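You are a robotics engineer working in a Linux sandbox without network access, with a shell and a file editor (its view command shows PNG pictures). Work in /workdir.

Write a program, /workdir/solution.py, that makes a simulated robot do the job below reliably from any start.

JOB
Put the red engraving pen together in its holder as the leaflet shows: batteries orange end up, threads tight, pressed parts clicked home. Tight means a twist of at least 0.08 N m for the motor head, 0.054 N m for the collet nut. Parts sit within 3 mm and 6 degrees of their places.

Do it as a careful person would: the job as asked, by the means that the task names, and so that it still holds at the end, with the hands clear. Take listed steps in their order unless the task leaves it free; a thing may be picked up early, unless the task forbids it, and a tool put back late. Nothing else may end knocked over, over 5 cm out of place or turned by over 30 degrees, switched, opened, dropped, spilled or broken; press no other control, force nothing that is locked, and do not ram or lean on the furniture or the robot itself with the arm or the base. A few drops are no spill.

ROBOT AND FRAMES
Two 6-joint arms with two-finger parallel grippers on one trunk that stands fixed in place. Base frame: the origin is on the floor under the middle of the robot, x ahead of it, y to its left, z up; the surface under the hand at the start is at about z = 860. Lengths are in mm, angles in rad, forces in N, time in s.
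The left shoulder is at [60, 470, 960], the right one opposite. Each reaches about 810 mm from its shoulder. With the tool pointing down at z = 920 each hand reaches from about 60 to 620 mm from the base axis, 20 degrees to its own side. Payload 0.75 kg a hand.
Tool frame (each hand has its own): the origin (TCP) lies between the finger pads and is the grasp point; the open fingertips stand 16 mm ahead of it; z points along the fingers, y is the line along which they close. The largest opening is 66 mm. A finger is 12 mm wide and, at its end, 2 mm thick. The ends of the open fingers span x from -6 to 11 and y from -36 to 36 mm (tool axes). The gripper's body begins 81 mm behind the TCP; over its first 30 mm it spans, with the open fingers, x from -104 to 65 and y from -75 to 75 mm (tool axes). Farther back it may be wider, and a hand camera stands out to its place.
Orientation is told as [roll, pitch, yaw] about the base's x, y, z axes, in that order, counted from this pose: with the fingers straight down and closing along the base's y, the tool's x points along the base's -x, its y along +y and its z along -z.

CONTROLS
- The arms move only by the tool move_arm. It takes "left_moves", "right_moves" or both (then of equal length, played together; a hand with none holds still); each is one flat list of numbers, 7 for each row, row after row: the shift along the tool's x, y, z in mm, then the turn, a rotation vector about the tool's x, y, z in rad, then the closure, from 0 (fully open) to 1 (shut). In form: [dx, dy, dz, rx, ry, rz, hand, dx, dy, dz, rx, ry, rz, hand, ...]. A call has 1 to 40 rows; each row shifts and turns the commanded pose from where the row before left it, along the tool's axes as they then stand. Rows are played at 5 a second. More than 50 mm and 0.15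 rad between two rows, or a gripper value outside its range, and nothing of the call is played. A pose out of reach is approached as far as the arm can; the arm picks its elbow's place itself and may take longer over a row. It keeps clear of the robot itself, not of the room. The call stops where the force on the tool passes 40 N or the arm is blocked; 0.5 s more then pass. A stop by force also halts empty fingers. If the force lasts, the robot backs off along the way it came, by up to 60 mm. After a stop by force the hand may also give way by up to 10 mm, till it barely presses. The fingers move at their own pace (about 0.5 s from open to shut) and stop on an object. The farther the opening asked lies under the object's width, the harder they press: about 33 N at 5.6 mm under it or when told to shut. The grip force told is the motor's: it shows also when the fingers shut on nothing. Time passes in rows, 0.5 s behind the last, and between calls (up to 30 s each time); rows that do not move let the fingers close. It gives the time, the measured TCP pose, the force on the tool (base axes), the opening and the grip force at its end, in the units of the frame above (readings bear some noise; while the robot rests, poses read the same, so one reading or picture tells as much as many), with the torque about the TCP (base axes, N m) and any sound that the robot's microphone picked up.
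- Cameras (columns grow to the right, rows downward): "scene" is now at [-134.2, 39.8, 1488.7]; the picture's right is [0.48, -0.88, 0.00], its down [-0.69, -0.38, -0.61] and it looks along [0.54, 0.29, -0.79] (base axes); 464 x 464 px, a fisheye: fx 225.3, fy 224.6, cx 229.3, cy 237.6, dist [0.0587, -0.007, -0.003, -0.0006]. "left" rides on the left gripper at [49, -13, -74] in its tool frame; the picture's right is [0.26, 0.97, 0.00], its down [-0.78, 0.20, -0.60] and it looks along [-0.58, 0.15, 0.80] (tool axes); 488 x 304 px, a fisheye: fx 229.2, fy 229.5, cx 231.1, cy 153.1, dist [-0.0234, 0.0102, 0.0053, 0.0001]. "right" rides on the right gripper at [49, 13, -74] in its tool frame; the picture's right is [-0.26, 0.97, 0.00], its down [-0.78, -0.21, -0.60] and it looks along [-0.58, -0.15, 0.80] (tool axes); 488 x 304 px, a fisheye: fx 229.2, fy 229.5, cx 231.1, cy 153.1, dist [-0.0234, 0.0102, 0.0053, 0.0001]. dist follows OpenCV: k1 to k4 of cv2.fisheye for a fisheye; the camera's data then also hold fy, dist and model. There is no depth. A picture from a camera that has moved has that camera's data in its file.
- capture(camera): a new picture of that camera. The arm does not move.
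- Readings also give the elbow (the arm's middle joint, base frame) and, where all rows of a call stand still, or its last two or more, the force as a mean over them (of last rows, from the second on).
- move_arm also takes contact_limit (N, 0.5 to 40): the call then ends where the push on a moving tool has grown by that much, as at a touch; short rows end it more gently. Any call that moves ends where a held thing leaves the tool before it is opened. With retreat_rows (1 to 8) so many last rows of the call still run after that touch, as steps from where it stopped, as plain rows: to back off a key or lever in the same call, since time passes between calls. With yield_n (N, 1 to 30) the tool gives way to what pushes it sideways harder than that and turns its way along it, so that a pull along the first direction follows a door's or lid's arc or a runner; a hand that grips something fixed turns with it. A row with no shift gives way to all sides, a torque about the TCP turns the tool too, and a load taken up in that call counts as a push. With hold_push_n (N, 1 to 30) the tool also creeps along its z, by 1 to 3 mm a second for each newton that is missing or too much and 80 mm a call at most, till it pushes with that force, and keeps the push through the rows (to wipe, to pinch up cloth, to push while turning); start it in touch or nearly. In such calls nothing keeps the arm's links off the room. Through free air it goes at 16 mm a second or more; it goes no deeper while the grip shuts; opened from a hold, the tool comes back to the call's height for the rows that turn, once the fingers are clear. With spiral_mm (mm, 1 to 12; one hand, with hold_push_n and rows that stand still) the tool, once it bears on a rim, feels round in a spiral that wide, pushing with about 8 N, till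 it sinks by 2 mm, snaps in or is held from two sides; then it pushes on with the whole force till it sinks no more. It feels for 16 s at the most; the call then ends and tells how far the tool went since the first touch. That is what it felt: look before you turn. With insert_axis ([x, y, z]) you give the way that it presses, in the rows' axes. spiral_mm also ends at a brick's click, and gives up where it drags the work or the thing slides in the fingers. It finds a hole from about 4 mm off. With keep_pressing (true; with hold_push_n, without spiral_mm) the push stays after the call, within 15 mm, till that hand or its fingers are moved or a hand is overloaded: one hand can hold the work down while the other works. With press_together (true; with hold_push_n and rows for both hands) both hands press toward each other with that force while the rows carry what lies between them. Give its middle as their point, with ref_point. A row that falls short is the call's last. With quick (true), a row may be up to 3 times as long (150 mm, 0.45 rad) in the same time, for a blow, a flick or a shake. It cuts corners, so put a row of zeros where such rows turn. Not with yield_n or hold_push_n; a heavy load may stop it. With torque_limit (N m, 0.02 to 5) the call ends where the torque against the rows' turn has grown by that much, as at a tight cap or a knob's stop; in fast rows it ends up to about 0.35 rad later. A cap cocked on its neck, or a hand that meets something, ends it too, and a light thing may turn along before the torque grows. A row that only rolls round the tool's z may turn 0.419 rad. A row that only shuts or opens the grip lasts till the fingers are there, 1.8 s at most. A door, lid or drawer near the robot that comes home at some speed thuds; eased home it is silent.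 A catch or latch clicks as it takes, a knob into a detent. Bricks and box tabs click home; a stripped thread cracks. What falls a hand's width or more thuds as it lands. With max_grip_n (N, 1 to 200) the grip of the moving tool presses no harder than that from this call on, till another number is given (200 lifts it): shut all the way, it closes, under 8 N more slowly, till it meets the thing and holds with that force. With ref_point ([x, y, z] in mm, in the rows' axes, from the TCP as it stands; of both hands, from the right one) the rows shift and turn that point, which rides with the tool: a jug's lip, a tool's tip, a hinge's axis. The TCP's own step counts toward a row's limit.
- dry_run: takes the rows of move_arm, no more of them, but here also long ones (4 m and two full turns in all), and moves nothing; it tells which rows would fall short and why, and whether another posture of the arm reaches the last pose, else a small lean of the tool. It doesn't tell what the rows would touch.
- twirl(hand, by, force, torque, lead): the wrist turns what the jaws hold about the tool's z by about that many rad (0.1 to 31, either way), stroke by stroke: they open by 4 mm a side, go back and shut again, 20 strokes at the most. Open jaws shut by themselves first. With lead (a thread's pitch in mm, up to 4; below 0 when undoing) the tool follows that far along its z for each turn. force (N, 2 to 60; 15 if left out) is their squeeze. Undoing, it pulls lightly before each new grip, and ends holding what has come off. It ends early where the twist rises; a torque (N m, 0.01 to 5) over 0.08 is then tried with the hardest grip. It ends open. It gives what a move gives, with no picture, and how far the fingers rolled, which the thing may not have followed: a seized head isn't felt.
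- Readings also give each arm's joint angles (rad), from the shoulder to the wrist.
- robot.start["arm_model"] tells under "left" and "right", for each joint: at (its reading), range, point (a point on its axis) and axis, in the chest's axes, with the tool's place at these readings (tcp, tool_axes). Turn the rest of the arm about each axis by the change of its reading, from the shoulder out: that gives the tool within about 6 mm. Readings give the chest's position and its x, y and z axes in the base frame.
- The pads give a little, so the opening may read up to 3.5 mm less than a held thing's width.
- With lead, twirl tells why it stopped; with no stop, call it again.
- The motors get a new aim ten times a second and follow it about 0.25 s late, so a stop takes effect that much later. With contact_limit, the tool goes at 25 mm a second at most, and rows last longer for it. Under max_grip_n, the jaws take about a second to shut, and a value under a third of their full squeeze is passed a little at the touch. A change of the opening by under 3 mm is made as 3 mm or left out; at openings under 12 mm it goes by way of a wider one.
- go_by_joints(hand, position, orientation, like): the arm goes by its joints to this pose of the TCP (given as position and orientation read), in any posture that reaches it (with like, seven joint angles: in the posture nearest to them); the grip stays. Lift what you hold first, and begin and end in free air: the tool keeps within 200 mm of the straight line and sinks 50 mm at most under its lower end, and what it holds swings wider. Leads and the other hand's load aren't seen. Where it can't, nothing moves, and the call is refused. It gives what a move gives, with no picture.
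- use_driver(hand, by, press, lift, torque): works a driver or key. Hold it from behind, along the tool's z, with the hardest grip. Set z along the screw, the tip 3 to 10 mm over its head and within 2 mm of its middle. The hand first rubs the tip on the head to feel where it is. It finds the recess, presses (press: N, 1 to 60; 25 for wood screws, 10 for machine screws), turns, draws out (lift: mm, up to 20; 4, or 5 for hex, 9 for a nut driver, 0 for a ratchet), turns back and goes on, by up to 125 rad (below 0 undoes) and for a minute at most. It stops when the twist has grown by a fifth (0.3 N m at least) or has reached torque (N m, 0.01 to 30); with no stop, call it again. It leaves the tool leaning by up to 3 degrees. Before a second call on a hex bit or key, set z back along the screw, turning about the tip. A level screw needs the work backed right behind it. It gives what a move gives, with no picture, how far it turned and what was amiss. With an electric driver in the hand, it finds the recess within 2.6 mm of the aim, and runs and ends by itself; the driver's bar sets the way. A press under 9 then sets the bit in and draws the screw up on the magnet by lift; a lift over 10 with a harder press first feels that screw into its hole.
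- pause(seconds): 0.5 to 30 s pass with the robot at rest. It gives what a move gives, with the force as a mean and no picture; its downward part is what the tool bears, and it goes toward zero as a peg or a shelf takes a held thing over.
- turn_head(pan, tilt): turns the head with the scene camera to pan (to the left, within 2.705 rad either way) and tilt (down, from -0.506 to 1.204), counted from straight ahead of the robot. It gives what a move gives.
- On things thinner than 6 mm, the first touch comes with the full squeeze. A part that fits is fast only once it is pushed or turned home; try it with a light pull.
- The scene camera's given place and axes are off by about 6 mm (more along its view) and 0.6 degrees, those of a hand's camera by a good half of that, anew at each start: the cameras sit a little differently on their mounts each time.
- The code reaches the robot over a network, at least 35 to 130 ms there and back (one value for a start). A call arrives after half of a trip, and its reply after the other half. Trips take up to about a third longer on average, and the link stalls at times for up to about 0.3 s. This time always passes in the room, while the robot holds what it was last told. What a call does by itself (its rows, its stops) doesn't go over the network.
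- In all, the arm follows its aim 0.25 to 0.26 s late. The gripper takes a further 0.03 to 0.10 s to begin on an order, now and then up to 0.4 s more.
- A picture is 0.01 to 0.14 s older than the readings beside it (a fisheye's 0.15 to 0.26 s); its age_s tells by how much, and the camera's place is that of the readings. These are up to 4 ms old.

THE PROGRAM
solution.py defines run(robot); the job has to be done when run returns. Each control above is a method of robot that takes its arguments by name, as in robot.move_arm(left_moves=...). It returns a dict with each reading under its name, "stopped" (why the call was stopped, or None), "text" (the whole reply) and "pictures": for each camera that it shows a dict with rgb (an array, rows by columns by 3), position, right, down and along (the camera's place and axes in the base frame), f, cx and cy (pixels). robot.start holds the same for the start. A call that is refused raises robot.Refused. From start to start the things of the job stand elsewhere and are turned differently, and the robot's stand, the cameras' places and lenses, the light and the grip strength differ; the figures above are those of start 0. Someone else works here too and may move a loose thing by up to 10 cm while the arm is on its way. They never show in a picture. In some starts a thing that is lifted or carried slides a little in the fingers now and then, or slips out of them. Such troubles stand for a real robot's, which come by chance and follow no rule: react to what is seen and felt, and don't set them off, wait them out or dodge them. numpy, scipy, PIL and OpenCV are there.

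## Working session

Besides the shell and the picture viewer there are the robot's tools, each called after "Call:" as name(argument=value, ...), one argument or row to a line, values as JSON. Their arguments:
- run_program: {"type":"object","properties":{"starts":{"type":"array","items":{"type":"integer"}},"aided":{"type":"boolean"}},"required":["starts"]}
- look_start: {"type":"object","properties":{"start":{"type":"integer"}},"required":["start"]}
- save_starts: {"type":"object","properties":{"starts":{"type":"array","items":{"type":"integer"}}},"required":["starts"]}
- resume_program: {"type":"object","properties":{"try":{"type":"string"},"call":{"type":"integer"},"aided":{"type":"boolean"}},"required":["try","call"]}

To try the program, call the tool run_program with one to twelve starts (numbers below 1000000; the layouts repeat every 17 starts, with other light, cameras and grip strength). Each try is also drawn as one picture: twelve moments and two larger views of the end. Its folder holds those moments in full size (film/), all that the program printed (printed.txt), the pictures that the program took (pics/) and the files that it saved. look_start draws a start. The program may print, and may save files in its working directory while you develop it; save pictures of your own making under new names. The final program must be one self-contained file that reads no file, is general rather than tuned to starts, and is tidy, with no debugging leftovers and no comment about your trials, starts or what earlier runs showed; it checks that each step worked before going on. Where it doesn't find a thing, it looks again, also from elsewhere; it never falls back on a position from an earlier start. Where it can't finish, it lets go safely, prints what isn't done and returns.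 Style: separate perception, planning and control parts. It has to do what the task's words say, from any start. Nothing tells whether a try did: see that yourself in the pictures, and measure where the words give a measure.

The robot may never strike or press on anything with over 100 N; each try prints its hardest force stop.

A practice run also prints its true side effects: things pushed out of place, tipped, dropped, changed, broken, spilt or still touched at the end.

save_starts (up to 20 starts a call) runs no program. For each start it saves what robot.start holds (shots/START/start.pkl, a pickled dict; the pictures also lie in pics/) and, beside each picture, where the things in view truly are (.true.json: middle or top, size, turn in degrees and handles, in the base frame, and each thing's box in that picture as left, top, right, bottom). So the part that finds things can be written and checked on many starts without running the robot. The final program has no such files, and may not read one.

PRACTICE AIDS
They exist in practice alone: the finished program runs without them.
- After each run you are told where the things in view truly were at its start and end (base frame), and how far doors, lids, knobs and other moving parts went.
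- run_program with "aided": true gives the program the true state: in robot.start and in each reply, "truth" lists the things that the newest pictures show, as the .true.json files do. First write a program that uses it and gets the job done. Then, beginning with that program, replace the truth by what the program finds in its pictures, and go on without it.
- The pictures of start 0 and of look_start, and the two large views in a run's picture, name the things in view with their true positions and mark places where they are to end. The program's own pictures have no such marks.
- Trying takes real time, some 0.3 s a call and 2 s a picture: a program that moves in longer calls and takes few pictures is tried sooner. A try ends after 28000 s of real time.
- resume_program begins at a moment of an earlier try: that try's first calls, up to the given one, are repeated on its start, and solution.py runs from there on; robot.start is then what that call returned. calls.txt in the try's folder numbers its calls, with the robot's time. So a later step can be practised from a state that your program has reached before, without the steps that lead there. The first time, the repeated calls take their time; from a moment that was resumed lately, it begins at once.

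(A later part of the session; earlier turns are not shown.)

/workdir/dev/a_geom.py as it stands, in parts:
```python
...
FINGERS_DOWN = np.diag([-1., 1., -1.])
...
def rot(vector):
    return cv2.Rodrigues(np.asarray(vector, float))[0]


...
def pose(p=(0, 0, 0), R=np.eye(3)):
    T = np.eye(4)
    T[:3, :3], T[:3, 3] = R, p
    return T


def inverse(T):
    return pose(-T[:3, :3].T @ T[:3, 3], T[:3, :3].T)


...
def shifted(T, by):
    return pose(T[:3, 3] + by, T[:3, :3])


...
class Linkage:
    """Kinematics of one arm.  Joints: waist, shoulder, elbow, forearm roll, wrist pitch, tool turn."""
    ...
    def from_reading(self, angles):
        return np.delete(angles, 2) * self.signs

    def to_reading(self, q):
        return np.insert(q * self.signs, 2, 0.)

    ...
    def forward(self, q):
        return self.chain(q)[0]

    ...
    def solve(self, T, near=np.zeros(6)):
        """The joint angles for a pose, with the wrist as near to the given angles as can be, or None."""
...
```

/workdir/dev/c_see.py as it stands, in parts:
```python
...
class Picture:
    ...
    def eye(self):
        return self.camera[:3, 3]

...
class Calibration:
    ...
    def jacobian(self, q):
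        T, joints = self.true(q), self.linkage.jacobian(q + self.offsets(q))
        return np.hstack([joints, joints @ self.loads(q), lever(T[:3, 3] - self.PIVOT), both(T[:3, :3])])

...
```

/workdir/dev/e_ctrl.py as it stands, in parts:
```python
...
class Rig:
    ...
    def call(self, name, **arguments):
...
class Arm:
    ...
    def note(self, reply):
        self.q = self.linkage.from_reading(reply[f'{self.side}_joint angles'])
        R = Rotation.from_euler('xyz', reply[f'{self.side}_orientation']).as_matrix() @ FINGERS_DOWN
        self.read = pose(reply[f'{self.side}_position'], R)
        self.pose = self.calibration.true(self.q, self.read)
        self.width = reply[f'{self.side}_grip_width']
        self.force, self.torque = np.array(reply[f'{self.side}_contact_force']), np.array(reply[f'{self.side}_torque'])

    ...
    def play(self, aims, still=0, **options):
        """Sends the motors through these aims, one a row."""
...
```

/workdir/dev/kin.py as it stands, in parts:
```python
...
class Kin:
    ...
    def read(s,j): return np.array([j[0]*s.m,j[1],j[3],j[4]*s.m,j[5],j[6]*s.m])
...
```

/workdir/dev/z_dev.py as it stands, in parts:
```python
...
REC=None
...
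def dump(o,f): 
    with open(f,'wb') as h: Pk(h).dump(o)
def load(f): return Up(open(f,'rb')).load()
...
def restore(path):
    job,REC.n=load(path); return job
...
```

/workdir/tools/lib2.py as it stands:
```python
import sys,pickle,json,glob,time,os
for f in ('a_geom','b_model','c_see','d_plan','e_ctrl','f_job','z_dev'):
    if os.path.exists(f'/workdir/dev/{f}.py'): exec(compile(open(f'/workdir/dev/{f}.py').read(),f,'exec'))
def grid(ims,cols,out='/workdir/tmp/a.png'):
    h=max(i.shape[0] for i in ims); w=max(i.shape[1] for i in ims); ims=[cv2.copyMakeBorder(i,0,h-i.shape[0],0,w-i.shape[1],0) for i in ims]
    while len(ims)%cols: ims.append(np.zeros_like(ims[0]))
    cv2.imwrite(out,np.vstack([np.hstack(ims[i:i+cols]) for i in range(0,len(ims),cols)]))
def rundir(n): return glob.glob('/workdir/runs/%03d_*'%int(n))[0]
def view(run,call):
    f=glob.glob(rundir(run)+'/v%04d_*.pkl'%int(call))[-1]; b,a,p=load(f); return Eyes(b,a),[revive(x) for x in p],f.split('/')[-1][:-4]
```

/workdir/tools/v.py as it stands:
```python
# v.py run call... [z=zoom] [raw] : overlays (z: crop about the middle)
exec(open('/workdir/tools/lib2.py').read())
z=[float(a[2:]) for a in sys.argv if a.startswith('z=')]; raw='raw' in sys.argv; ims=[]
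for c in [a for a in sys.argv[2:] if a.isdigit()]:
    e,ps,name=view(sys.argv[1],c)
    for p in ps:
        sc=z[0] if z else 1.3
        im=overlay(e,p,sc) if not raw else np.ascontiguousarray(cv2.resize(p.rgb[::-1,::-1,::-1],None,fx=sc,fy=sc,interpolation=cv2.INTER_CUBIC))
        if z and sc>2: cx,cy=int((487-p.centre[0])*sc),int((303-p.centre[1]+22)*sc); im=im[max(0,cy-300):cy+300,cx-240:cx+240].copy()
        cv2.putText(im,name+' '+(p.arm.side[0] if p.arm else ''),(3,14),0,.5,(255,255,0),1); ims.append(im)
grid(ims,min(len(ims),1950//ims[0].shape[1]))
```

Call:
resume_program(
  try="008_start13",
  call=46,
  aided=true,
)

```text
start 13: the program ran to its end; ended at 99 s after 61 calls; force stops 0; side effects: ek barrel is still touched; picture: runs/009_start13/film.png
truly, at the start (base frame, mm): battery barrel middle [383.0, 34.0, 917.0], turned -90.0 degrees; battery middle [383.0, 89.0, 891.0], turned -90.0 degrees; battery middle [328.0, 89.0, 891.0], turned -90.0 degrees; rubber grip sleeve middle [456.0, -201.0, 872.0], turned 97.0 degrees; motor head middle [380.0, -152.0, 902.0], turned -90.0 degrees; nose ring middle [275.0, -5.0, 873.0], turned -90.0 degrees; yellow-banded burr middle [295.0, -152.0, 893.0], turned -90.0 degrees; collet nut middle [271.0, 52.0, 877.0], turned -90.0 degrees; clear guard cap middle [321.0, -233.0, 878.0], turned -53.0 degrees; pen parts board middle [335.0, -60.0, 872.0], turned -90.0 degrees; assembly holder middle [355.0, -60.0, 890.0], turned -90.0 degrees; engraving pen leaflet middle [322.0, -509.0, 993.0], turned -90.0 degrees; polishing cloth middle [335.0, 246.0, 861.0], its own corners [[236.0, 353.0, 861.0], [225.0, 159.0, 861.0], [422.0, 146.0, 862.0], [433.0, 340.0, 862.0]], 100%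 lying open; heart stencil middle [530.0, -235.0, 860.0], turned -94.0 degrees; star stencil middle [535.0, -370.0, 860.0], turned -87.0 degrees; leaf stencil middle [530.0, 35.0, 860.0], turned -92.0 degrees
truly, at the end (base frame, mm): battery barrel middle [356.0, -61.0, 932.0], turned -90.0 degrees; battery middle [383.0, 89.0, 891.0], turned -90.0 degrees; battery middle [328.0, 89.0, 891.0], turned -90.0 degrees; rubber grip sleeve middle [456.0, -201.0, 872.0], turned 97.0 degrees; motor head middle [380.0, -152.0, 902.0], turned -90.0 degrees; nose ring middle [275.0, -5.0, 873.0], turned -90.0 degrees; yellow-banded burr middle [295.0, -152.0, 893.0], turned -90.0 degrees; collet nut middle [271.0, 52.0, 877.0], turned -90.0 degrees; clear guard cap middle [321.0, -233.0, 878.0], turned -53.0 degrees; pen parts board middle [335.0, -60.0, 872.0], turned -90.0 degrees; assembly holder middle [355.0, -60.0, 890.0], turned -90.0 degrees; diamond stencil middle [535.0, -100.0, 860.0], turned -88.0 degrees; leaf stencil middle [530.0, 35.0, 860.0], turned -92.0 degrees; top left drawer unit drawer middle [453.0, 35.0, 744.0], slid to 0.0 (shut 0.0, open 475.0); heart stencil middle [530.0, -235.0, 860.0], turned -94.0 degrees; polishing cloth middle [335.0, 246.0, 861.0], its own corners [[236.0, 353.0, 861.0], [225.0, 159.0, 861.0], [422.0, 146.0, 862.0], [433.0, 340.0, 862.0]], 100% lying open
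truly, parts that move: top left drawer unit drawer slides from 0 (shut) to 475 (open) mm: 0 at the start, 0 to 0 on the way, 0 at the end
```

```bash
cd /workdir && cat runs/009_start13/printed.txt | cut -c1-250 | head -70; ls runs/009_start13; cat runs/009_start13/calls.txt | tail -22
```

```text
 look 54 hover l [-0.6   1.19  3.66 -0.46 -0.18 -0.1 ] 0.56 r [-0.39  1.68  1.49  0.64 -0.45  0.21] 0.57
      barrel [353.79 -59.76 943.72] axis [-0.46  0.5 ] yaw -0.9 moved [-0.45  0.92  3.05 -0.3  -0.08 -0.52] sd [0.13 0.16 0.16 0.16 0.09 0.43] 0.61/98 0.48/62
   TRUE {'name': 'battery barrel', 'centre': [353.0, -59.0, 991.0], 'size': [22.0, 22.0, 96.0], 'yaw': -91.0, 'tilt': 1, 'foot_top_z': [943.0, 1039.0]}
   TRUE {'name': 'assembly holder', 'centre': [355.0, -60.0, 890.0], 'size': [90.0, 90.0, 42.0], 'yaw': -90.0, 'tilt': 0, 'foot_top_z': [869.0, 911.0]}
False 13 [-1.04  0.64 -1.17] [0.1  0.31 0.26]
 look 70 hover l [-0.38  0.42 -0.3  -0.3  -0.27 -0.11] 0.57 r [-0.05  0.18 -0.11  0.03  0.01  0.01] 0.59
      barrel [355.89 -61.68 918.53] axis [-0.51  0.56] yaw -0.5 moved [-0.12 -0.11 -0.27 -0.46 -0.17 -0.3 ] sd [0.12 0.14 0.14 0.14 0.09 0.36] 0.62/98 0.61/65
   TRUE {'name': 'battery barrel', 'centre': [355.0, -61.0, 966.0], 'size': [22.0, 22.0, 96.0], 'yaw': -91.0, 'tilt': 1, 'foot_top_z': [918.0, 1014.0]}
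True 2 [-0.24 -0.17  0.75] [0.26 0.37 0.1 ]
 look 75 hover l [ 0.01 -0.17  0.15 -0.08 -0.05 -0.01] 0.58 r [-0.    0.07 -0.03 -0.    0.01 -0.01] 0.59
      barrel [354.58 -60.83 916.58] axis [-0.3   0.25] yaw -0.4 moved [-0.04 -0.3   0.16 -0.08  0.04 -0.25] sd [0.13 0.14 0.13 0.14 0.09 0.37] 0.63/99 0.56/65
   TRUE {'name': 'battery barrel', 'centre': [354.0, -60.0, 964.0], 'size': [22.0, 22.0, 96.0], 'yaw': -90.0, 'tilt': 0, 'foot_top_z': [917.0, 1012.0]}
False 13 [ 0.54 -0.76  0.28] [-0.18  0.07  0.21]
 look 91 hover l [-0.07  0.44  0.01  0.05  0.01  0.02] 0.50 r [-0.02 -0.05 -0.02  0.01 -0.   -0.01] 0.58
      barrel [354.32 -59.83 917.51] axis [-0.25 -0.25] yaw 0.2 moved [ 0.12  0.47 -0.17 -0.06 -0.15  0.39] sd [0.12 0.14 0.16 0.15 0.1  0.37] 0.47/99 0.52/68
   TRUE {'name': 'battery barrel', 'centre': [354.0, -60.0, 965.0], 'size': [22.0, 22.0, 96.0], 'yaw': -90.0, 'tilt': 0, 'foot_top_z': [918.0, 1013.0]}
== checkpoint hover call 91 t=84 real 42
3 [-0.49 -0.76 -9.88] [-7.  10.4 -4. ] 21.0
0 [ -0.68  -0.46 -12.79] [-0.7  0.2  1.3] 21.0
-3 [ -1.8    0.65 -15.61] [ 0.1 -0.5  2.7] 21.0
-6 [ -1.51   0.19 -13.36] [ 2.3 -2.1  2.2] 21.0
-10 [ -1.64  -0.54 -10.91] [ 1.6 -3.6  2.3] 21.0
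-15 [ -1.27   0.76 -12.73] [ 3.6 -4.9  7.3] 21.0
-20 [ -1.04   0.13 -10.81] [ 3.1 -4.   2.9] 21.0
-25 [-1.17 -0.38 -9.98] [ 2.7 -5.   2.9] 21.0
-28 [-1.27 -0.49 -9.57] [ 2.  -4.3  3. ] 21.0
-31 [-1.11 -0.34 -9.08] [ 2.  -5.5  3.7] 21.0
-34 [ -1.22  -0.45 -10.67] [ 1.1 -2.1  1. ] 21.0
-37 [ -1.11   0.06 -11.55] [ 1.1 -4.   2. ] 21.0
-40 [ -1.13   0.25 -12.36] [ 0.3 -0.9  3.5] 21.0
 look 107 in l [ 0.36 -0.17 -0.11 -0.2   0.07  0.06] 0.40 r [-0.03  0.06  0.03 -0.01  0.01  0.  ] 0.58
      barrel [356.21 -61.46 883.08] axis [ -3.69 -22.05] yaw -7.4 moved [ 0.09 -0.31 -0.48 -0.5   0.23 -1.31] sd [0.32 0.29 1.83 0.27 0.19 0.88] 0.11/11 0.13/9
   TRUE {'name': 'battery barrel', 'centre': [356.0, -61.0, 932.0], 'size': [22.0, 22.0, 96.0], 'yaw': -90.0, 'tilt': 1, 'foot_top_z': [884.0, 980.0]}
== checkpoint in call 107 t=99 real 64
calls 107 real 64
                                                                                                                                                                                                                                                          
calls.txt
ck_hover.pkl
ck_in.pkl
film
film.png
log.pkl
pics
printed.txt
solution.py
v0054_hover.pkl
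v0070_hover.pkl
v0075_hover.pkl
v0091_hover.pkl
v0107_in.pkl
86 81.5 s move_arm
87 82.2 s move_arm
88 83.0 s move_arm
89 84.0 s pause
90 84.1 s capture
91 84.1 s capture
92 85.5 s move_arm
93 86.4 s move_arm
94 87.4 s move_arm
95 88.3 s move_arm
96 89.3 s move_arm
97 90.5 s move_arm
98 91.6 s move_arm
99 92.8 s move_arm
100 93.7 s move_arm
101 94.7 s move_arm
102 95.7 s move_arm
103 96.7 s move_arm
104 97.7 s move_arm
105 98.7 s pause
106 98.8 s capture
107 98.9 s capture
```

```bash
cd /workdir && cat > tools/lg.py <<'E'
# lg.py run side from to
import sys,pickle,glob,numpy as np
np.set_printoptions(precision=2,suppress=True,linewidth=220)
log=pickle.load(open(glob.glob('/workdir/runs/%03d_*'%int(sys.argv[1]))[0]+'/log.pkl','rb')); s={'l':'left','r':'right'}[sys.argv[2]]
for n,name,kw,d in log:
    if int(sys.argv[3])<=n<=int(sys.argv[4]) and s+'_position' in d:
        m=np.array(kw.get(s+'_moves',[0]*7)).reshape(-1,7)
        print(n,name[:5],len(m),m[:,:3].sum(0),np.round(m[:,3:6].sum(0)*1e3).astype(int),'|',np.array(d[s+'_position']),np.round(np.array(d[s+'_orientation'])*1e3).astype(int),np.round(np.delete(d[s+'_joint angles'],2)*1e3).astype(int),np.array(d[s+'_contact_force']),d[s+'_grip_width'])
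E
python tools/lg.py 9 l 47 107; python tools/v.py 9 91 107
```

```text
47 move_ 2 [ -7.1    0.84 -11.24] [15 16 -6] | [ 384.7   38.2 1017.1] [   -5  -391 -1593] [ 827  449 1131  283 1290 -810] [-2.8  3.9 -2.7] 21.0
48 go_by 1 [0 0 0] [0 0 0] | [ 353.4  -52.4 1025.1] [   28  -424 -1620] [ 986  665  747  227 1370 -634] [-7.2  9.8 -4.6] 21.0
49 go_by 1 [0 0 0] [0 0 0] | [ 354.2  -52.  1025.3] [   29  -424 -1620] [ 984  665  745  225 1372 -634] [-5.7  7.7 -3.7] 21.0
50 go_by 1 [0 0 0] [0 0 0] | [ 354.3  -52.  1025.3] [   29  -424 -1620] [ 984  665  745  225 1372 -634] [-5.   6.  -2.5] 21.0
51 go_by 1 [0 0 0] [0 0 0] | [ 354.4  -52.  1025.3] [   29  -424 -1620] [ 984  667  744  225 1372 -634] [-3.9  6.5 -2.3] 21.0
52 pause 1 [0 0 0] [0 0 0] | [ 354.5  -52.  1025.3] [   29  -424 -1620] [ 984  667  744  225 1372 -634] [-3.8  6.5 -2.4] 21.0
55 move_ 6 [ 8.08 -0.3  20.47] [-2  5 -7] | [ 356.5  -53.3 1005.2] [   30  -421 -1607] [ 984  663  815  223 1306 -637] [ 1.7 -3.5  2.1] 21.0
56 move_ 1 [ 2.28 -0.99  5.69] [0 0 0] | [356.7 -53.  996.9] [   28  -417 -1604] [ 984  663  841  223 1285 -641] [ 3.7 -3.3  3. ] 21.0
57 move_ 1 [-1.87 -0.75 -1.59] [0 0 0] | [355.2 -53.4 996.8] [   26  -416 -1606] [ 986  663  841  223 1286 -641] [-5.   7.2 -2.7] 21.0
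58 move_ 1 [-1.55  0.91 -1.79] [0 0 0] | [ 355.3  -53.7 1000.8] [   28  -417 -1609] [ 986  665  827  223 1297 -641] [-7.5 11.  -3.4] 21.0
59 move_ 1 [0.48 0.51 1.67] [0 0 0] | [355.3 -53.6 999.9] [   28  -417 -1609] [ 986  665  827  223 1297 -641] [-6.1 10.4 -4.1] 21.0
60 move_ 1 [0.04 0.56 0.89] [0 0 0] | [355.6 -54.3 998.2] [   26  -414 -1610] [ 986  670  824  223 1297 -639] [-7.8  9.7 -2.4] 21.0
61 move_ 1 [-0.3   0.46 -0.89] [0 0 0] | [355.9 -55.1 999.8] [   28  -417 -1609] [ 986  672  819  223 1297 -639] [-7.1 11.2 -3.7] 21.0
62 move_ 1 [ 1.28 -0.08  0.13] [0 0 0] | [355.9 -55.  999.7] [   28  -417 -1609] [ 986  670  819  223 1297 -641] [ 3.  -3.2  2.9] 21.0
63 move_ 1 [ 1.2  -0.06  0.08] [0 0 0] | [355.9 -54.6 997.9] [   26  -415 -1609] [ 986  670  824  223 1295 -641] [ 3.  -5.3  3.4] 21.0
64 move_ 1 [-0.08  0.16 -1.33] [0 0 0] | [355.9 -54.2 996.7] [   24  -412 -1608] [ 986  670  829  223 1293 -641] [ 3.3 -6.   1.4] 21.0
65 move_ 1 [-1.21  0.36 -2.14] [0 0 0] | [356.1 -53.1 996.2] [   22  -410 -1606] [ 984  672  827  223 1299 -641] [-4.9  6.6 -3.5] 21.0
66 move_ 1 [-2.58  0.34 -2.09] [0 0 0] | [ 356.6  -54.1 1004. ] [   28  -417 -1611] [ 984  672  801  223 1316 -639] [-6.5 10.4 -4. ] 21.0
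67 move_ 1 [ 2.21 -0.89  4.33] [0 0 0] | [ 356.9  -54.6 1000.3] [   28  -417 -1608] [ 984  672  815  223 1300 -639] [ 0.1 -1.2  0.6] 21.0
68 pause 1 [0 0 0] [0 0 0] | [ 356.9  -54.6 1000.2] [   28  -417 -1608] [ 984  672  815  223 1300 -639] [-1.6  1.7 -1.1] 21.0
71 move_ 1 [-0.61  0.44 -0.13] [ 0  8 -6] | [357.6 -54.3 999.9] [   28  -416 -1599] [ 984  672  815  220 1300 -630] [-3.2  5.1 -1.5] 21.0
72 move_ 1 [ 0.48 -1.62  0.25] [0 0 0] | [356.4 -54.1 998.7] [   26  -412 -1599] [ 986  672  819  218 1300 -628] [-2.1  3.2 -1.3] 21.0
73 pause 1 [0 0 0] [0 0 0] | [356.  -54.2 998.6] [   24  -410 -1599] [ 988  672  819  218 1300 -628] [-2.8  4.5 -1.3] 21.0
76 move_ 1 [ 0.21 -0.02 -0.  ] [-3  2 -4] | [356.3 -53.6 998.4] [   23  -407 -1590] [ 988  672  819  215 1304 -618] [-5.3  8.4 -3.4] 21.0
77 move_ 1 [-1.11  0.21 -0.51] [0 0 0] | [356.2 -53.5 998.9] [   23  -407 -1588] [ 988  672  815  215 1306 -618] [-4.8  9.2 -3.7] 21.0
78 move_ 1 [-0.96  0.31 -0.03] [0 0 0] | [ 356.2  -54.7 1001.4] [   24  -409 -1590] [ 988  675  801  213 1314 -614] [-6.7 11.5 -3.5] 21.0
79 move_ 1 [1.37 0.14 1.68] [0 0 0] | [ 356.2  -54.7 1001.4] [   24  -409 -1590] [ 988  675  803  213 1312 -614] [-0.9  2.5  0.7] 21.0
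80 move_ 1 [1.34 0.13 1.69] [0 0 0] | [356.7 -54.8 999.7] [   26  -410 -1588] [ 990  675  808  213 1306 -614] [ 0.6 -0.3  2.1] 21.0
81 move_ 1 [ 0.74 -0.43  0.03] [0 0 0] | [356.7 -54.5 997.2] [   25  -408 -1586] [ 990  675  817  213 1300 -614] [ 3.2 -3.4  2.5] 21.0
82 move_ 1 [-0.76 -0.28 -2.06] [0 0 0] | [356.6 -54.4 997. ] [   23  -408 -1586] [ 990  675  817  213 1300 -614] [-0.9  1.2 -2.1] 21.0
83 move_ 1 [-0.91 -0.01 -2.2 ] [0 0 0] | [355.7 -53.5 996.7] [   19  -403 -1586] [ 990  675  817  213 1307 -614] [-4.8  6.5 -3. ] 21.0
84 move_ 1 [-2.2   1.22 -1.92] [0 0 0] | [ 355.8  -54.3 1003. ] [   22  -407 -1590] [ 990  677  794  213 1323 -614] [-5.9 10.6 -4.7] 21.0
85 move_ 1 [1.48 0.68 3.36] [0 0 0] | [ 356.   -54.6 1002.3] [   22  -407 -1590] [ 990  679  794  213 1321 -614] [-3.8  5.1 -1.1] 21.0
86 move_ 1 [1.44 0.49 2.58] [0 0 0] | [ 357.1  -55.8 1002.1] [   28  -414 -1590] [ 990  679  796  213 1312 -614] [-0.7  1.1  2.3] 21.0
87 move_ 1 [ 2.92 -1.09  1.66] [0 0 0] | [356.2 -54.  990.8] [   19  -401 -1588] [ 990  679  831  213 1292 -620] [ 5.7 -7.6  3.2] 21.0
88 move_ 1 [-4.43  0.89 -7.47] [0 0 0] | [356.1 -53.9 999.1] [   21  -403 -1594] [ 988  679  801  213 1319 -618] [-5.3  8.  -3.5] 21.0
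89 pause 1 [0 0 0] [0 0 0] | [356.1 -53.9 999.4] [   21  -403 -1594] [ 988  679  799  213 1319 -618] [-5.7  6.9 -3.1] 21.0
92 move_ 2 [-1.01  0.76 -2.74] [2 5 4] | [ 356.5  -54.  1006.4] [   28  -407 -1597] [ 988  681  775  209 1337 -616] [-7.  10.4 -4. ] 21.0
93 move_ 2 [ 1.18 -0.08  2.74] [0 0 0] | [ 356.7  -54.3 1006.3] [   28  -407 -1597] [ 988  681  775  209 1335 -616] [-0.7  0.2  1.3] 21.0
94 move_ 2 [ 1.18 -0.08  2.74] [0 0 0] | [ 357.5  -55.2 1006.1] [   32  -410 -1597] [ 988  681  778  209 1328 -616] [ 0.1 -0.5  2.7] 21.0
95 move_ 2 [ 1.18 -0.08  2.74] [0 0 0] | [ 357.5  -55.  1000.9] [   28  -407 -1595] [ 988  681  794  209 1316 -618] [ 2.3 -2.1  2.2] 21.0
96 move_ 2 [ 1.58 -0.11  3.65] [0 0 0] | [357.6 -54.5 994.5] [   28  -405 -1595] [ 988  681  817  209 1297 -623] [ 1.6 -3.6  2.3] 21.0
97 move_ 3 [ 1.97 -0.14  4.56] [0 0 1] | [357.2 -55.6 991.3] [   28  -408 -1593] [ 988  681  829  213 1285 -625] [ 3.6 -4.9  7.3] 21.0
98 move_ 3 [ 1.97 -0.14  4.56] [0 0 1] | [357.1 -55.2 984.4] [   26  -405 -1595] [ 988  679  852  213 1265 -630] [ 3.1 -4.   2.9] 21.0
99 move_ 3 [ 1.98 -0.15  4.56] [0 0 1] | [357.2 -54.9 978.6] [   26  -403 -1595] [ 988  679  871  215 1248 -635] [ 2.7 -5.   2.9] 21.0
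100 move_ 2 [ 1.19 -0.09  2.74] [0 0 0] | [357.3 -54.8 975.2] [   26  -403 -1595] [ 988  679  881  215 1237 -637] [ 2.  -4.3  3. ] 21.0
101 move_ 2 [ 1.19 -0.09  2.74] [0 0 0] | [357.1 -55.  971.7] [   26  -403 -1595] [ 988  679  895  216 1225 -641] [ 2.  -5.5  3.7] 21.0
102 move_ 2 [ 1.19 -0.09  2.73] [0 0 0] | [357.2 -54.9 970.3] [   26  -403 -1595] [ 988  679  899  216 1222 -642] [ 1.1 -2.1  1. ] 21.0
103 move_ 2 [ 1.19 -0.09  2.73] [0 0 0] | [357.1 -55.3 968.2] [   26  -405 -1595] [ 990  679  908  218 1211 -644] [ 1.1 -4.   2. ] 21.0
104 move_ 2 [ 1.19 -0.09  2.73] [0 0 0] | [357.1 -55.5 966. ] [   26  -405 -1595] [ 990  679  915  218 1204 -644] [ 0.3 -0.9  3.5] 21.0
105 pause 1 [0 0 0] [0 0 0] | [357.1 -55.5 965.7] [   26  -405 -1595] [ 990  679  915  218 1204 -646] [ 0.6 -0.6  3.9] 21.0
```

View /workdir/tmp/a.png

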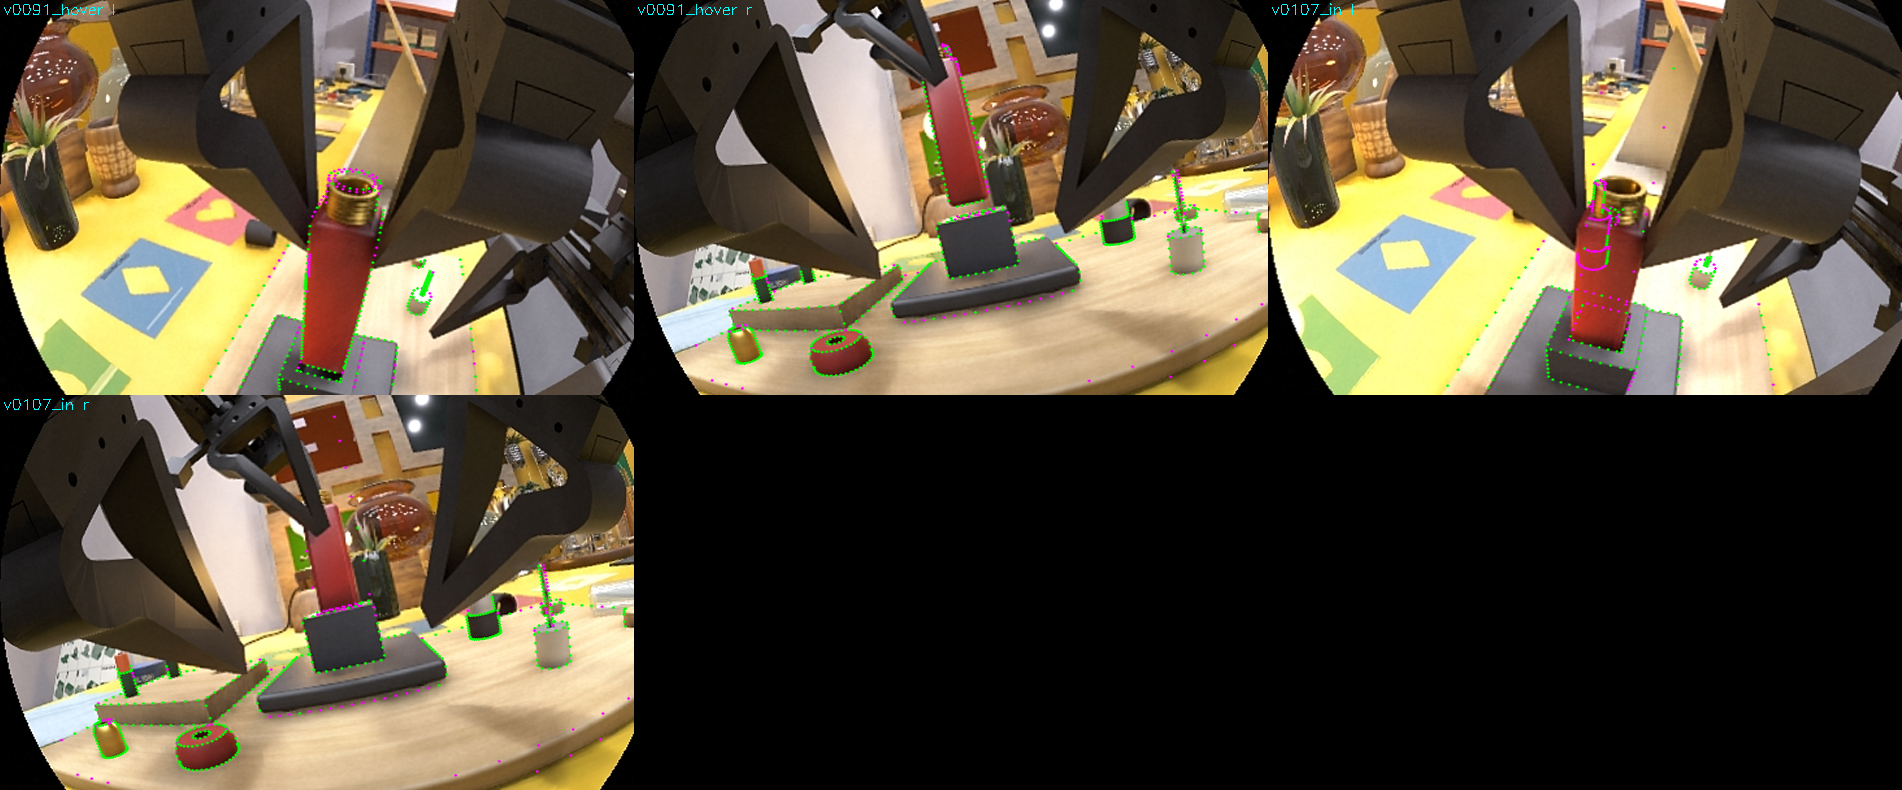

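```bash
cd /workdir && cat > tools/cq.py <<'E'
# cq.py run side from to : commanded vs read joints
exec(open('/workdir/tools/lib2.py').read())
log=pickle.load(open(rundir(sys.argv[1])+'/log.pkl','rb')); s={'l':'left','r':'right'}[sys.argv[2]]
K=Linkage(s,np.array([60,470 if s=='left' else -470,960.])); aim=None; pc=pq=None
for n,name,kw,d in log:
    if s+'_position' not in d or name=='capture': continue
    q=K.from_reading(d[s+'_joint angles'])
    if name=='go_by_joints' and kw['hand']==s: aim=pose(kw['position'],Rotation.from_euler('xyz',kw['orientation']).as_matrix()@FINGERS_DOWN)
    m=np.array(kw.get(s+'_moves',[])).reshape(-1,7)
    if aim is None: continue
    for r in m: aim=aim@pose(r[:3],rot(r[3:6]))
    c=K.solve(aim,q)
    if c is None: continue
    f=lambda v:' '.join('%5.1f'%x for x in v*1e3)
    if int(sys.argv[3])<=n<=int(sys.argv[4]) and pc is not None:
        J=K.jacobian(q); tau=J.T@np.r_[d[s+'_contact_force'],np.array(d[s+'_torque'])*1e3]
        print(n,name[:2],'%2d'%len(m),'dc',f(c-pc),'| dq',f(q-pq),'| c-q',f(c-q),'| tau',' '.join('%5.2f'%x for x in -tau/1e3))
    pc,pq=c,q
E
python tools/cq.py 9 l 47 107; python - <<'E'
exec(open('/workdir/tools/lib2.py').read())
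for c in (54,70,75,91,107):
    e,ps,n=view(9,c); b=[x for x in e.bodies if x.name=='barrel'][0]; print(c,np.abs(b.place[:3,:3]@b.place[:3,:3].T-np.eye(3)).max())
E
```

```text
49 go  0 dc   0.0   0.0   0.0   0.0   0.0   0.0 | dq   2.0   0.0  -2.0   2.0   2.0   0.0 | c-q   1.5 -10.0  -9.8  -1.6  -3.8  -6.7 | tau  0.73 -1.48 -2.52  0.05 -1.95 -0.03
50 go  0 dc   0.0   0.0   0.0   0.0   0.0   0.0 | dq   0.0   0.0   0.0   0.0   0.0   0.0 | c-q   1.5 -10.0  -9.8  -1.6  -3.8  -6.7 | tau  0.85 -0.87 -1.84  0.15 -1.52 -0.02
51 go  0 dc   0.0   0.0   0.0   0.0   0.0   0.0 | dq   0.0   2.0  -1.0   0.0   0.0   0.0 | c-q   1.5 -12.0  -8.8  -1.6  -3.8  -6.7 | tau  0.12 -0.82 -1.79 -0.08 -1.51 -0.00
52 pa  0 dc   0.0   0.0   0.0   0.0   0.0   0.0 | dq   0.0   0.0   0.0   0.0   0.0   0.0 | c-q   1.5 -12.0  -8.8  -1.6  -3.8  -6.7 | tau  0.06 -0.89 -1.82 -0.07 -1.50  0.02
55 mo  6 dc  -2.4  -6.2  83.6   1.3 -72.8   6.9 | dq   0.0  -4.0  71.0   2.0 -66.0   3.0 | c-q  -0.8 -14.2   3.7  -2.4 -10.6  -2.8 | tau  0.19  0.89  1.18  0.19  0.66  0.01
56 mo  1 dc  -1.6  -3.9  27.5  -1.0 -23.3   3.9 | dq   0.0   0.0  26.0   0.0 -21.0   4.0 | c-q  -2.4 -18.1   5.2  -3.3 -12.9  -2.8 | tau -0.90  1.46  1.72 -0.11  0.95 -0.02
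57 mo  1 dc  -2.4   3.0 -12.7   1.6   8.9  -4.7 | dq  -2.0   0.0   0.0   0.0   1.0   0.0 | c-q  -2.8 -15.1  -7.5  -1.8  -5.0  -7.5 | tau  0.46 -1.10 -2.23 -0.00 -1.63  0.01
58 mo  1 dc   0.6   6.8 -19.7   0.6  12.7  -2.4 | dq   0.0   2.0 -14.0   0.0  11.0   0.0 | c-q  -2.2 -10.3 -13.2  -1.2  -3.3  -9.9 | tau  0.69 -1.33 -3.19 -0.04 -2.56 -0.05
59 mo  1 dc   0.6   2.1   1.9  -0.5  -3.8   1.5 | dq   0.0   0.0   0.0   0.0   0.0   0.0 | c-q  -1.6  -8.2 -11.3  -1.6  -7.1  -8.4 | tau  0.13 -1.91 -3.36 -0.21 -2.46 -0.01
60 mo  1 dc   0.5   3.0  -2.7  -0.2  -0.2   0.6 | dq   0.0   5.0  -3.0   0.0   0.0  -2.0 | c-q  -1.0 -10.2 -11.0  -1.9  -7.3  -5.8 | tau  1.25 -0.98 -2.88  0.18 -2.52 -0.02
61 mo  1 dc   0.8   1.4  -5.7  -0.0   4.3  -0.2 | dq   0.0   2.0  -5.0   0.0   0.0   0.0 | c-q  -0.3 -10.7 -11.6  -1.9  -3.0  -6.0 | tau  0.38 -1.52 -3.28 -0.12 -2.54  0.00
62 mo  1 dc   1.1  -5.7  12.2  -0.8  -6.2   2.6 | dq   0.0  -2.0   0.0   0.0   0.0   2.0 | c-q   0.8 -14.4   0.6  -2.7  -9.2  -5.3 | tau -0.58  1.41  1.59 -0.02  0.85 -0.01
63 mo  1 dc   1.1  -5.2  11.2  -0.8  -5.6   2.5 | dq   0.0   0.0   5.0   0.0  -2.0   0.0 | c-q   1.9 -19.6   6.8  -3.5 -12.7  -2.9 | tau  0.03  1.61  2.02  0.22  1.16  0.02
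64 mo  1 dc   0.7  -1.2  -2.0  -0.1   3.3  -0.0 | dq   0.0   0.0   5.0   0.0  -2.0   0.0 | c-q   2.6 -20.8  -0.2  -3.6  -7.4  -2.9 | tau  0.10  0.40  1.43  0.14  1.17 -0.01
65 mo  1 dc   0.2   3.1 -13.7   0.6  10.4  -2.3 | dq   2.0   2.0  -2.0   0.0   6.0   0.0 | c-q   0.8 -19.8 -11.9  -3.0  -3.0  -5.2 | tau  0.54 -1.63 -2.44 -0.05 -1.60  0.02
66 mo  1 dc  -1.2   9.5 -26.8   1.5  16.7  -5.2 | dq   0.0   0.0 -26.0   0.0  17.0  -2.0 | c-q  -0.4 -10.3 -12.7  -1.5  -3.4  -8.4 | tau  0.30 -1.69 -3.18 -0.20 -2.40 -0.02
67 mo  1 dc  -0.9  -6.2  27.4  -0.9 -20.9   4.0 | dq   0.0   0.0  14.0   0.0 -16.0   0.0 | c-q  -1.3 -16.5   0.7  -2.4  -8.2  -4.4 | tau  0.29  0.24  0.31  0.15  0.16  0.03
68 pa  0 dc   0.0   0.0   0.0   0.0   0.0   0.0 | dq   0.0   0.0   0.0   0.0   0.0   0.0 | c-q  -1.3 -16.5   0.7  -2.4  -8.2  -4.4 | tau  0.34 -0.60 -0.80  0.07 -0.55  0.01
71 mo  1 dc  -1.4  11.4 -23.7   5.9  18.5 -11.8 | dq   0.0   0.0   0.0   3.0   0.0  -9.0 | c-q  -2.7  -5.1 -23.1   0.5  10.3  -7.2 | tau  0.19 -0.54 -1.38 -0.01 -1.12 -0.03
72 mo  1 dc  -2.2  -7.1  14.1   0.4  -7.4  -0.6 | dq  -2.0   0.0   4.0   2.0   0.0  -2.0 | c-q  -2.8 -12.2 -12.9  -1.1   2.9  -5.8 | tau  0.13 -0.51 -0.96 -0.01 -0.68  0.00
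73 pa  0 dc   0.0   0.0   0.0   0.0   0.0   0.0 | dq  -2.0   0.0   0.0   0.0   0.0   0.0 | c-q  -0.8 -12.2 -12.9  -1.1   2.9  -5.8 | tau  0.14 -0.37 -1.11 -0.01 -0.88 -0.03
76 mo  1 dc  -0.9  -1.3   2.3   3.4  -1.4  -5.3 | dq   0.0   0.0   0.0   3.0   4.0 -10.0 | c-q  -1.8 -13.5 -10.6  -0.7  -2.6  -1.1 | tau  0.27 -1.47 -2.64 -0.11 -1.90 -0.01
77 mo  1 dc  -0.6   4.9 -11.9   0.6   6.7  -2.1 | dq   0.0   0.0  -4.0   0.0   2.0   0.0 | c-q  -2.4  -8.6 -18.5  -0.1   2.1  -3.2 | tau -0.22 -1.60 -2.77 -0.28 -1.96 -0.02
78 mo  1 dc  -0.4   5.4 -11.1   0.5   5.5  -1.7 | dq   0.0   3.0 -14.0   2.0   8.0  -4.0 | c-q  -2.8  -6.2 -15.6  -1.6  -0.4  -0.9 | tau  0.09 -1.35 -3.15 -0.18 -2.53 -0.01
79 mo  1 dc   0.9  -3.3  12.9  -0.9  -9.2   3.0 | dq   0.0   0.0   2.0   0.0  -2.0   0.0 | c-q  -1.9  -9.5  -4.6  -2.5  -7.6   2.1 | tau -0.19  0.38 -0.30 -0.04 -0.60 -0.03
80 mo  1 dc   0.9  -3.0  12.4  -0.9  -9.0   2.9 | dq  -2.0   0.0   5.0   0.0  -6.0   0.0 | c-q   1.0 -12.6   2.8  -3.3 -10.6   5.1 | tau -0.23  1.08  0.70  0.06  0.10  0.05
81 mo  1 dc   0.0  -4.6   9.3  -0.3  -4.6   1.1 | dq   0.0   0.0   9.0   0.0  -6.0   0.0 | c-q   1.0 -17.1   3.1  -3.6  -9.2   6.2 | tau -0.66  1.14  1.46 -0.06  0.85  0.03
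82 mo  1 dc  -0.4  -0.7  -6.0   0.6   6.5  -1.9 | dq   0.0   0.0   0.0   0.0   0.0   0.0 | c-q   0.6 -17.8  -3.0  -3.1  -2.7   4.3 | tau  0.06 -1.02 -0.82 -0.03 -0.23  0.03
83 mo  1 dc  -0.1   0.7  -9.2   0.5   8.3  -2.0 | dq   0.0   0.0   0.0   0.0   7.0   0.0 | c-q   0.6 -17.1 -12.2  -2.6  -1.4   2.3 | tau  0.59 -1.30 -2.19  0.02 -1.52 -0.02
84 mo  1 dc   0.5  11.3 -29.1   0.8  17.5  -3.4 | dq   0.0   2.0 -23.0   0.0  16.0   0.0 | c-q   1.1  -7.9 -18.3  -1.7   0.1  -1.1 | tau -0.07 -2.12 -3.40 -0.28 -2.39  0.00
85 mo  1 dc   1.2   0.3  11.8  -1.1 -11.5   3.9 | dq   0.0   2.0   0.0   0.0  -2.0   0.0 | c-q   2.3  -9.6  -6.5  -2.9  -9.4   2.8 | tau  0.53 -0.57 -1.56  0.08 -1.45  0.01
86 mo  1 dc   1.2  -1.1  11.7  -1.1 -10.1   3.5 | dq   0.0   0.0   2.0   0.0  -9.0   0.0 | c-q   3.4 -10.7   3.2  -3.9 -10.5   6.3 | tau  0.09  1.22  0.43  0.12 -0.31  0.01
87 mo  1 dc   0.5 -13.7  33.5  -1.4 -19.3   5.0 | dq   0.0   0.0  35.0   0.0 -20.0   6.0 | c-q   4.0 -24.4   1.7  -5.3  -9.8   5.3 | tau -0.74  1.44  2.55 -0.00  1.81  0.04
88 mo  1 dc  -0.0  11.2 -48.9   2.3  36.8  -8.5 | dq   2.0   0.0 -30.0   0.0  27.0  -2.0 | c-q   1.9 -13.1 -17.2  -3.1   0.0  -1.2 | tau  0.40 -1.56 -2.62 -0.06 -1.88 -0.01
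89 pa  0 dc   0.0   0.0   0.0   0.0   0.0   0.0 | dq   0.0   0.0  -2.0   0.0   0.0   0.0 | c-q   1.9 -13.1 -15.2  -3.1   0.0  -1.2 | tau  0.91 -1.29 -2.30  0.09 -1.67 -0.02
92 mo  2 dc   0.7   9.9 -29.2   2.5  24.5  -0.3 | dq   0.0   2.0 -24.0   4.0  18.0  -2.0 | c-q   2.7  -5.2 -20.4  -4.6   6.5   0.5 | tau  0.57 -1.65 -3.17 -0.04 -2.46 -0.01
93 mo  2 dc   0.0  -2.3  14.3  -0.7 -11.8   3.0 | dq   0.0   0.0   0.0   0.0  -2.0   0.0 | c-q   2.7  -7.5  -6.1  -5.3  -3.3   3.5 | tau  0.38  0.63  0.21  0.15 -0.21 -0.03
94 mo  2 dc   0.0  -2.1  13.8  -0.8 -11.6   3.0 | dq   0.0   0.0   3.0   0.0  -7.0   0.0 | c-q   2.7  -9.6   4.7  -6.1  -7.9   6.5 | tau  0.14  1.42  0.88  0.13  0.08 -0.00
95 mo  2 dc   0.0  -1.8  13.3  -0.8 -11.4   2.9 | dq   0.0   0.0  16.0   0.0 -12.0   2.0 | c-q   2.7 -11.4   2.0  -6.9  -7.3   7.4 | tau -0.54  1.05  1.12 -0.06  0.57 -0.00
96 mo  2 dc   0.0  -2.1  17.1  -1.1 -14.9   3.9 | dq   0.0   0.0  23.0   0.0 -19.0   5.0 | c-q   2.7 -13.5  -3.9  -8.0  -3.2   6.3 | tau  0.23  1.06  1.28  0.17  0.69  0.03
97 mo  3 dc   0.0  -2.1  20.4  -1.4 -18.2   4.8 | dq   0.0   0.0  12.0  -4.0 -12.0   2.0 | c-q   2.8 -15.6   4.6  -5.4  -9.4   9.0 | tau -0.39  3.87  3.34  0.18  1.29  0.02
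98 mo  3 dc   0.0  -1.5  19.4  -1.5 -17.7   4.7 | dq   0.0  -2.0  23.0   0.0 -20.0   5.0 | c-q   2.8 -15.2   1.0  -6.9  -7.2   8.7 | tau -0.38  1.42  1.73  0.02  0.93 -0.02
99 mo  3 dc   0.0  -1.0  18.5  -1.5 -17.3   4.7 | dq   0.0   0.0  19.0  -2.0 -17.0   5.0 | c-q   2.8 -16.2   0.5  -6.4  -7.5   8.4 | tau  0.12  1.39  1.82  0.20  1.00  0.00
100 mo  2 dc   0.0  -0.4  10.7  -0.9 -10.2   2.8 | dq   0.0   0.0  10.0   0.0 -11.0   2.0 | c-q   2.9 -16.6   1.3  -7.3  -6.7   9.2 | tau  0.28  1.53  1.75  0.25  0.86 -0.01
101 mo  2 dc   0.0  -0.2  10.4  -1.0 -10.1   2.8 | dq   0.0   0.0  14.0  -1.0 -12.0   4.0 | c-q   2.9 -16.9  -2.3  -7.3  -4.8   8.0 | tau  0.61  1.96  2.20  0.38  1.09  0.02
102 mo  2 dc   0.0  -0.1  10.1  -1.0 -10.0   2.8 | dq   0.0   0.0   4.0   0.0  -3.0   1.0 | c-q   2.9 -16.9   3.8  -8.3 -11.8   9.7 | tau  0.08  0.36  0.59  0.06  0.29  0.01
103 mo  2 dc   0.0   0.1   9.9  -1.0  -9.9   2.7 | dq  -2.0   0.0   9.0  -2.0 -11.0   2.0 | c-q   4.9 -16.9   4.7  -7.3 -10.7  10.5 | tau  0.65  0.95  1.25  0.31  0.63  0.01
104 mo  2 dc   0.0   0.2   9.6  -1.0  -9.7   2.7 | dq   0.0   0.0   7.0   0.0  -7.0   0.0 | c-q   4.9 -16.7   7.3  -8.3 -13.4  13.2 | tau  0.12  1.79  1.15  0.21  0.09  0.06
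105 pa  0 dc   0.0   0.0   0.0   0.0   0.0   0.0 | dq   0.0   0.0   0.0   0.0   0.0   2.0 | c-q   4.9 -16.7   7.3  -8.3 -13.4  11.2 | tau -0.08  2.02  1.26  0.15  0.08  0.02
54 6.998124990609256e-08
70 5.6737502927006744e-06
75 0.0004597199182483358
91 0.03811008464667198
107 34.55077550423489
```

```bash
cd /workdir && python - <<'E'
s=open('dev/a_geom.py').read()
s=s.replace("""def inverse(T):
    return pose(-T[:3, :3].T @ T[:3, 3], T[:3, :3].T)
""","""def inverse(T):
    return np.linalg.inv(T)
""")
open('dev/a_geom.py','w').write(s)
E
cat > dev/x3.py <<'E'
def goj(a,c):
    a.aim=a.linkage.forward(c)
    a.rig.call('go_by_joints', hand=a.side, position=a.aim[:3, 3].tolist(),orientation=Rotation.from_matrix(a.aim[:3, :3] @ FINGERS_DOWN).as_euler('xyz').tolist(),like=a.linkage.to_reading(c).tolist())
def main(robot):
    J=restore('/workdir/runs/008_start13/ck_held.pkl'); L,R=J.arms; REC.n=54
    for a in J.arms: a.note(robot.start)
    c0=L.q-np.array([0,14,4,2,7,0])*1e-3; goj(L,c0); out=[]
    for j in range(6):
        for k in list(range(1,9))+list(range(7,-9,-1))+list(range(-7,1)):
            c=c0.copy(); c[j]+=k*.0025; goj(L,c); out.append(('j',j,k,c,L.q,L.read,L.force,L.torque,REC.clock))
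    goj(L,c0)
    for j in range(3):
        A=L.aim
        for k in list(range(1,13))+list(range(11,-13,-1))+list(range(-11,1)):
            L.play([shifted(A,np.eye(3)[j]*k*(.6 if j<2 else 1.))]); out.append(('m',j,k,L.linkage.solve(L.aim,L.q),L.q,L.read,L.force,L.torque,REC.clock))
    pickle.dump(out,open('out.pkl','wb'))
E
./mk x3
```

```text
(no output)
```

Call:
resume_program(
  try="009_start13",
  call=54,
)

```text
start 13: the program ran to its end; ended at 314 s after 338 calls; force stops 0; side effects: ek barrel is still touched; picture: runs/010_start13/film.png
truly, at the start (base frame, mm): battery barrel middle [383.0, 34.0, 917.0], turned -90.0 degrees; battery middle [383.0, 89.0, 891.0], turned -90.0 degrees; battery middle [328.0, 89.0, 891.0], turned -90.0 degrees; rubber grip sleeve middle [456.0, -201.0, 872.0], turned 97.0 degrees; motor head middle [380.0, -152.0, 902.0], turned -90.0 degrees; nose ring middle [275.0, -5.0, 873.0], turned -90.0 degrees; yellow-banded burr middle [295.0, -152.0, 893.0], turned -90.0 degrees; collet nut middle [271.0, 52.0, 877.0], turned -90.0 degrees; clear guard cap middle [321.0, -233.0, 878.0], turned -53.0 degrees; pen parts board middle [335.0, -60.0, 872.0], turned -90.0 degrees; assembly holder middle [355.0, -60.0, 890.0], turned -90.0 degrees; engraving pen leaflet middle [322.0, -509.0, 993.0], turned -90.0 degrees; polishing cloth middle [335.0, 246.0, 861.0], its own corners [[236.0, 353.0, 861.0], [225.0, 159.0, 861.0], [422.0, 146.0, 862.0], [433.0, 340.0, 862.0]], 100% lying open; heart stencil middle [530.0, -235.0, 860.0], turned -94.0 degrees; star stencil middle [535.0, -370.0, 860.0], turned -87.0 degrees; leaf stencil middle [530.0, 35.0, 860.0], turned -92.0 degrees
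truly, at the end (base frame, mm): battery barrel middle [352.0, -59.0, 979.0], turned -91.0 degrees; battery middle [383.0, 89.0, 891.0], turned -90.0 degrees; battery middle [328.0, 89.0, 891.0], turned -90.0 degrees; rubber grip sleeve middle [456.0, -201.0, 872.0], turned 97.0 degrees; motor head middle [380.0, -152.0, 902.0], turned -90.0 degrees; nose ring middle [275.0, -5.0, 873.0], turned -90.0 degrees; yellow-banded burr middle [295.0, -152.0, 893.0], turned -90.0 degrees; collet nut middle [271.0, 52.0, 877.0], turned -90.0 degrees; clear guard cap middle [321.0, -233.0, 878.0], turned -53.0 degrees; pen parts board middle [335.0, -60.0, 872.0], turned -90.0 degrees; assembly holder middle [355.0, -60.0, 890.0], turned -90.0 degrees; diamond stencil middle [535.0, -100.0, 860.0], turned -88.0 degrees; leaf stencil middle [530.0, 35.0, 860.0], turned -92.0 degrees; top left drawer unit drawer middle [453.0, 35.0, 744.0], slid to 0.0 (shut 0.0, open 475.0); heart stencil middle [530.0, -235.0, 860.0], turned -94.0 degrees; polishing cloth middle [335.0, 246.0, 861.0], its own corners [[236.0, 353.0, 861.0], [225.0, 159.0, 861.0], [422.0, 146.0, 862.0], [433.0, 340.0, 862.0]], 100% lying open
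truly, parts that move: top left drawer unit drawer slides from 0 (shut) to 475 (open) mm: 0 at the start, 0 to 0 on the way, 0 at the end
```

```bash
cd /workdir && head -c 600 runs/010_start13/printed.txt | tr -s ' '; cat > tmp/p.py <<'E'
exec(open('/workdir/tools/lib2.py').read())
import matplotlib; matplotlib.use('Agg'); import matplotlib.pyplot as plt
out=pickle.load(open('/workdir/runs/010_start13/out.pkl','rb')); K=Linkage('left',np.array([60,470,960.]))
fig,ax=plt.subplots(3,6,figsize=(20,11))
for j in range(6):
    o=[x for x in out if x[0]=='j' and x[1]==j]; c=np.array([x[3] for x in o]); q=np.array([x[4] for x in o]); p=np.array([x[5][:3,3] for x in o])
    col=K.jacobian(q[0])[:3,j]
    ax[0,j].plot((c[:,j]-q[0,j])*1e3,(q[:,j]-q[0,j])*1e3,'.-'); 
    if j<5: ax[0,j].plot((c[:,j]-q[0,j])*1e3,(p-p[0])@col/(col@col)*1e3,'.-')
    ax[0,j].grid(); ax[0,j].set_title('joint %d'%j)
    ax[1,j].plot((q-q[0])*1e3); ax[1,j].grid()
for j in range(3):
    o=[x for x in out if x[0]=='m' and x[1]==j]; c=np.array([K.forward(x[3])[:3,3] for x in o]); p=np.array([x[5][:3,3] for x in o]); q=np.array([x[4] for x in o])
    for k in range(3): ax[2,2*j].plot(c[:,j]-p[0,j],p[:,k]-p[0,k],'.-')
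    ax[2,2*j].grid(); ax[2,2*j+1].plot((q-q[0])*1e3); ax[2,2*j+1].grid()
plt.tight_layout(); plt.savefig('/workdir/tmp/a.png',dpi=90); print(np.diff([x[-1] for x in out])[[3,50,200]])
E
python tmp/p.py
```

```text
calls 392 real 193
 Traceback (most recent call last):
  File "/workdir/tmp/p.py", line 2, in <module>
    import matplotlib; matplotlib.use('Agg'); import matplotlib.pyplot as plt
    ^^^^^^^^^^^^^^^^^
ModuleNotFoundError: No module named 'matplotlib'
```

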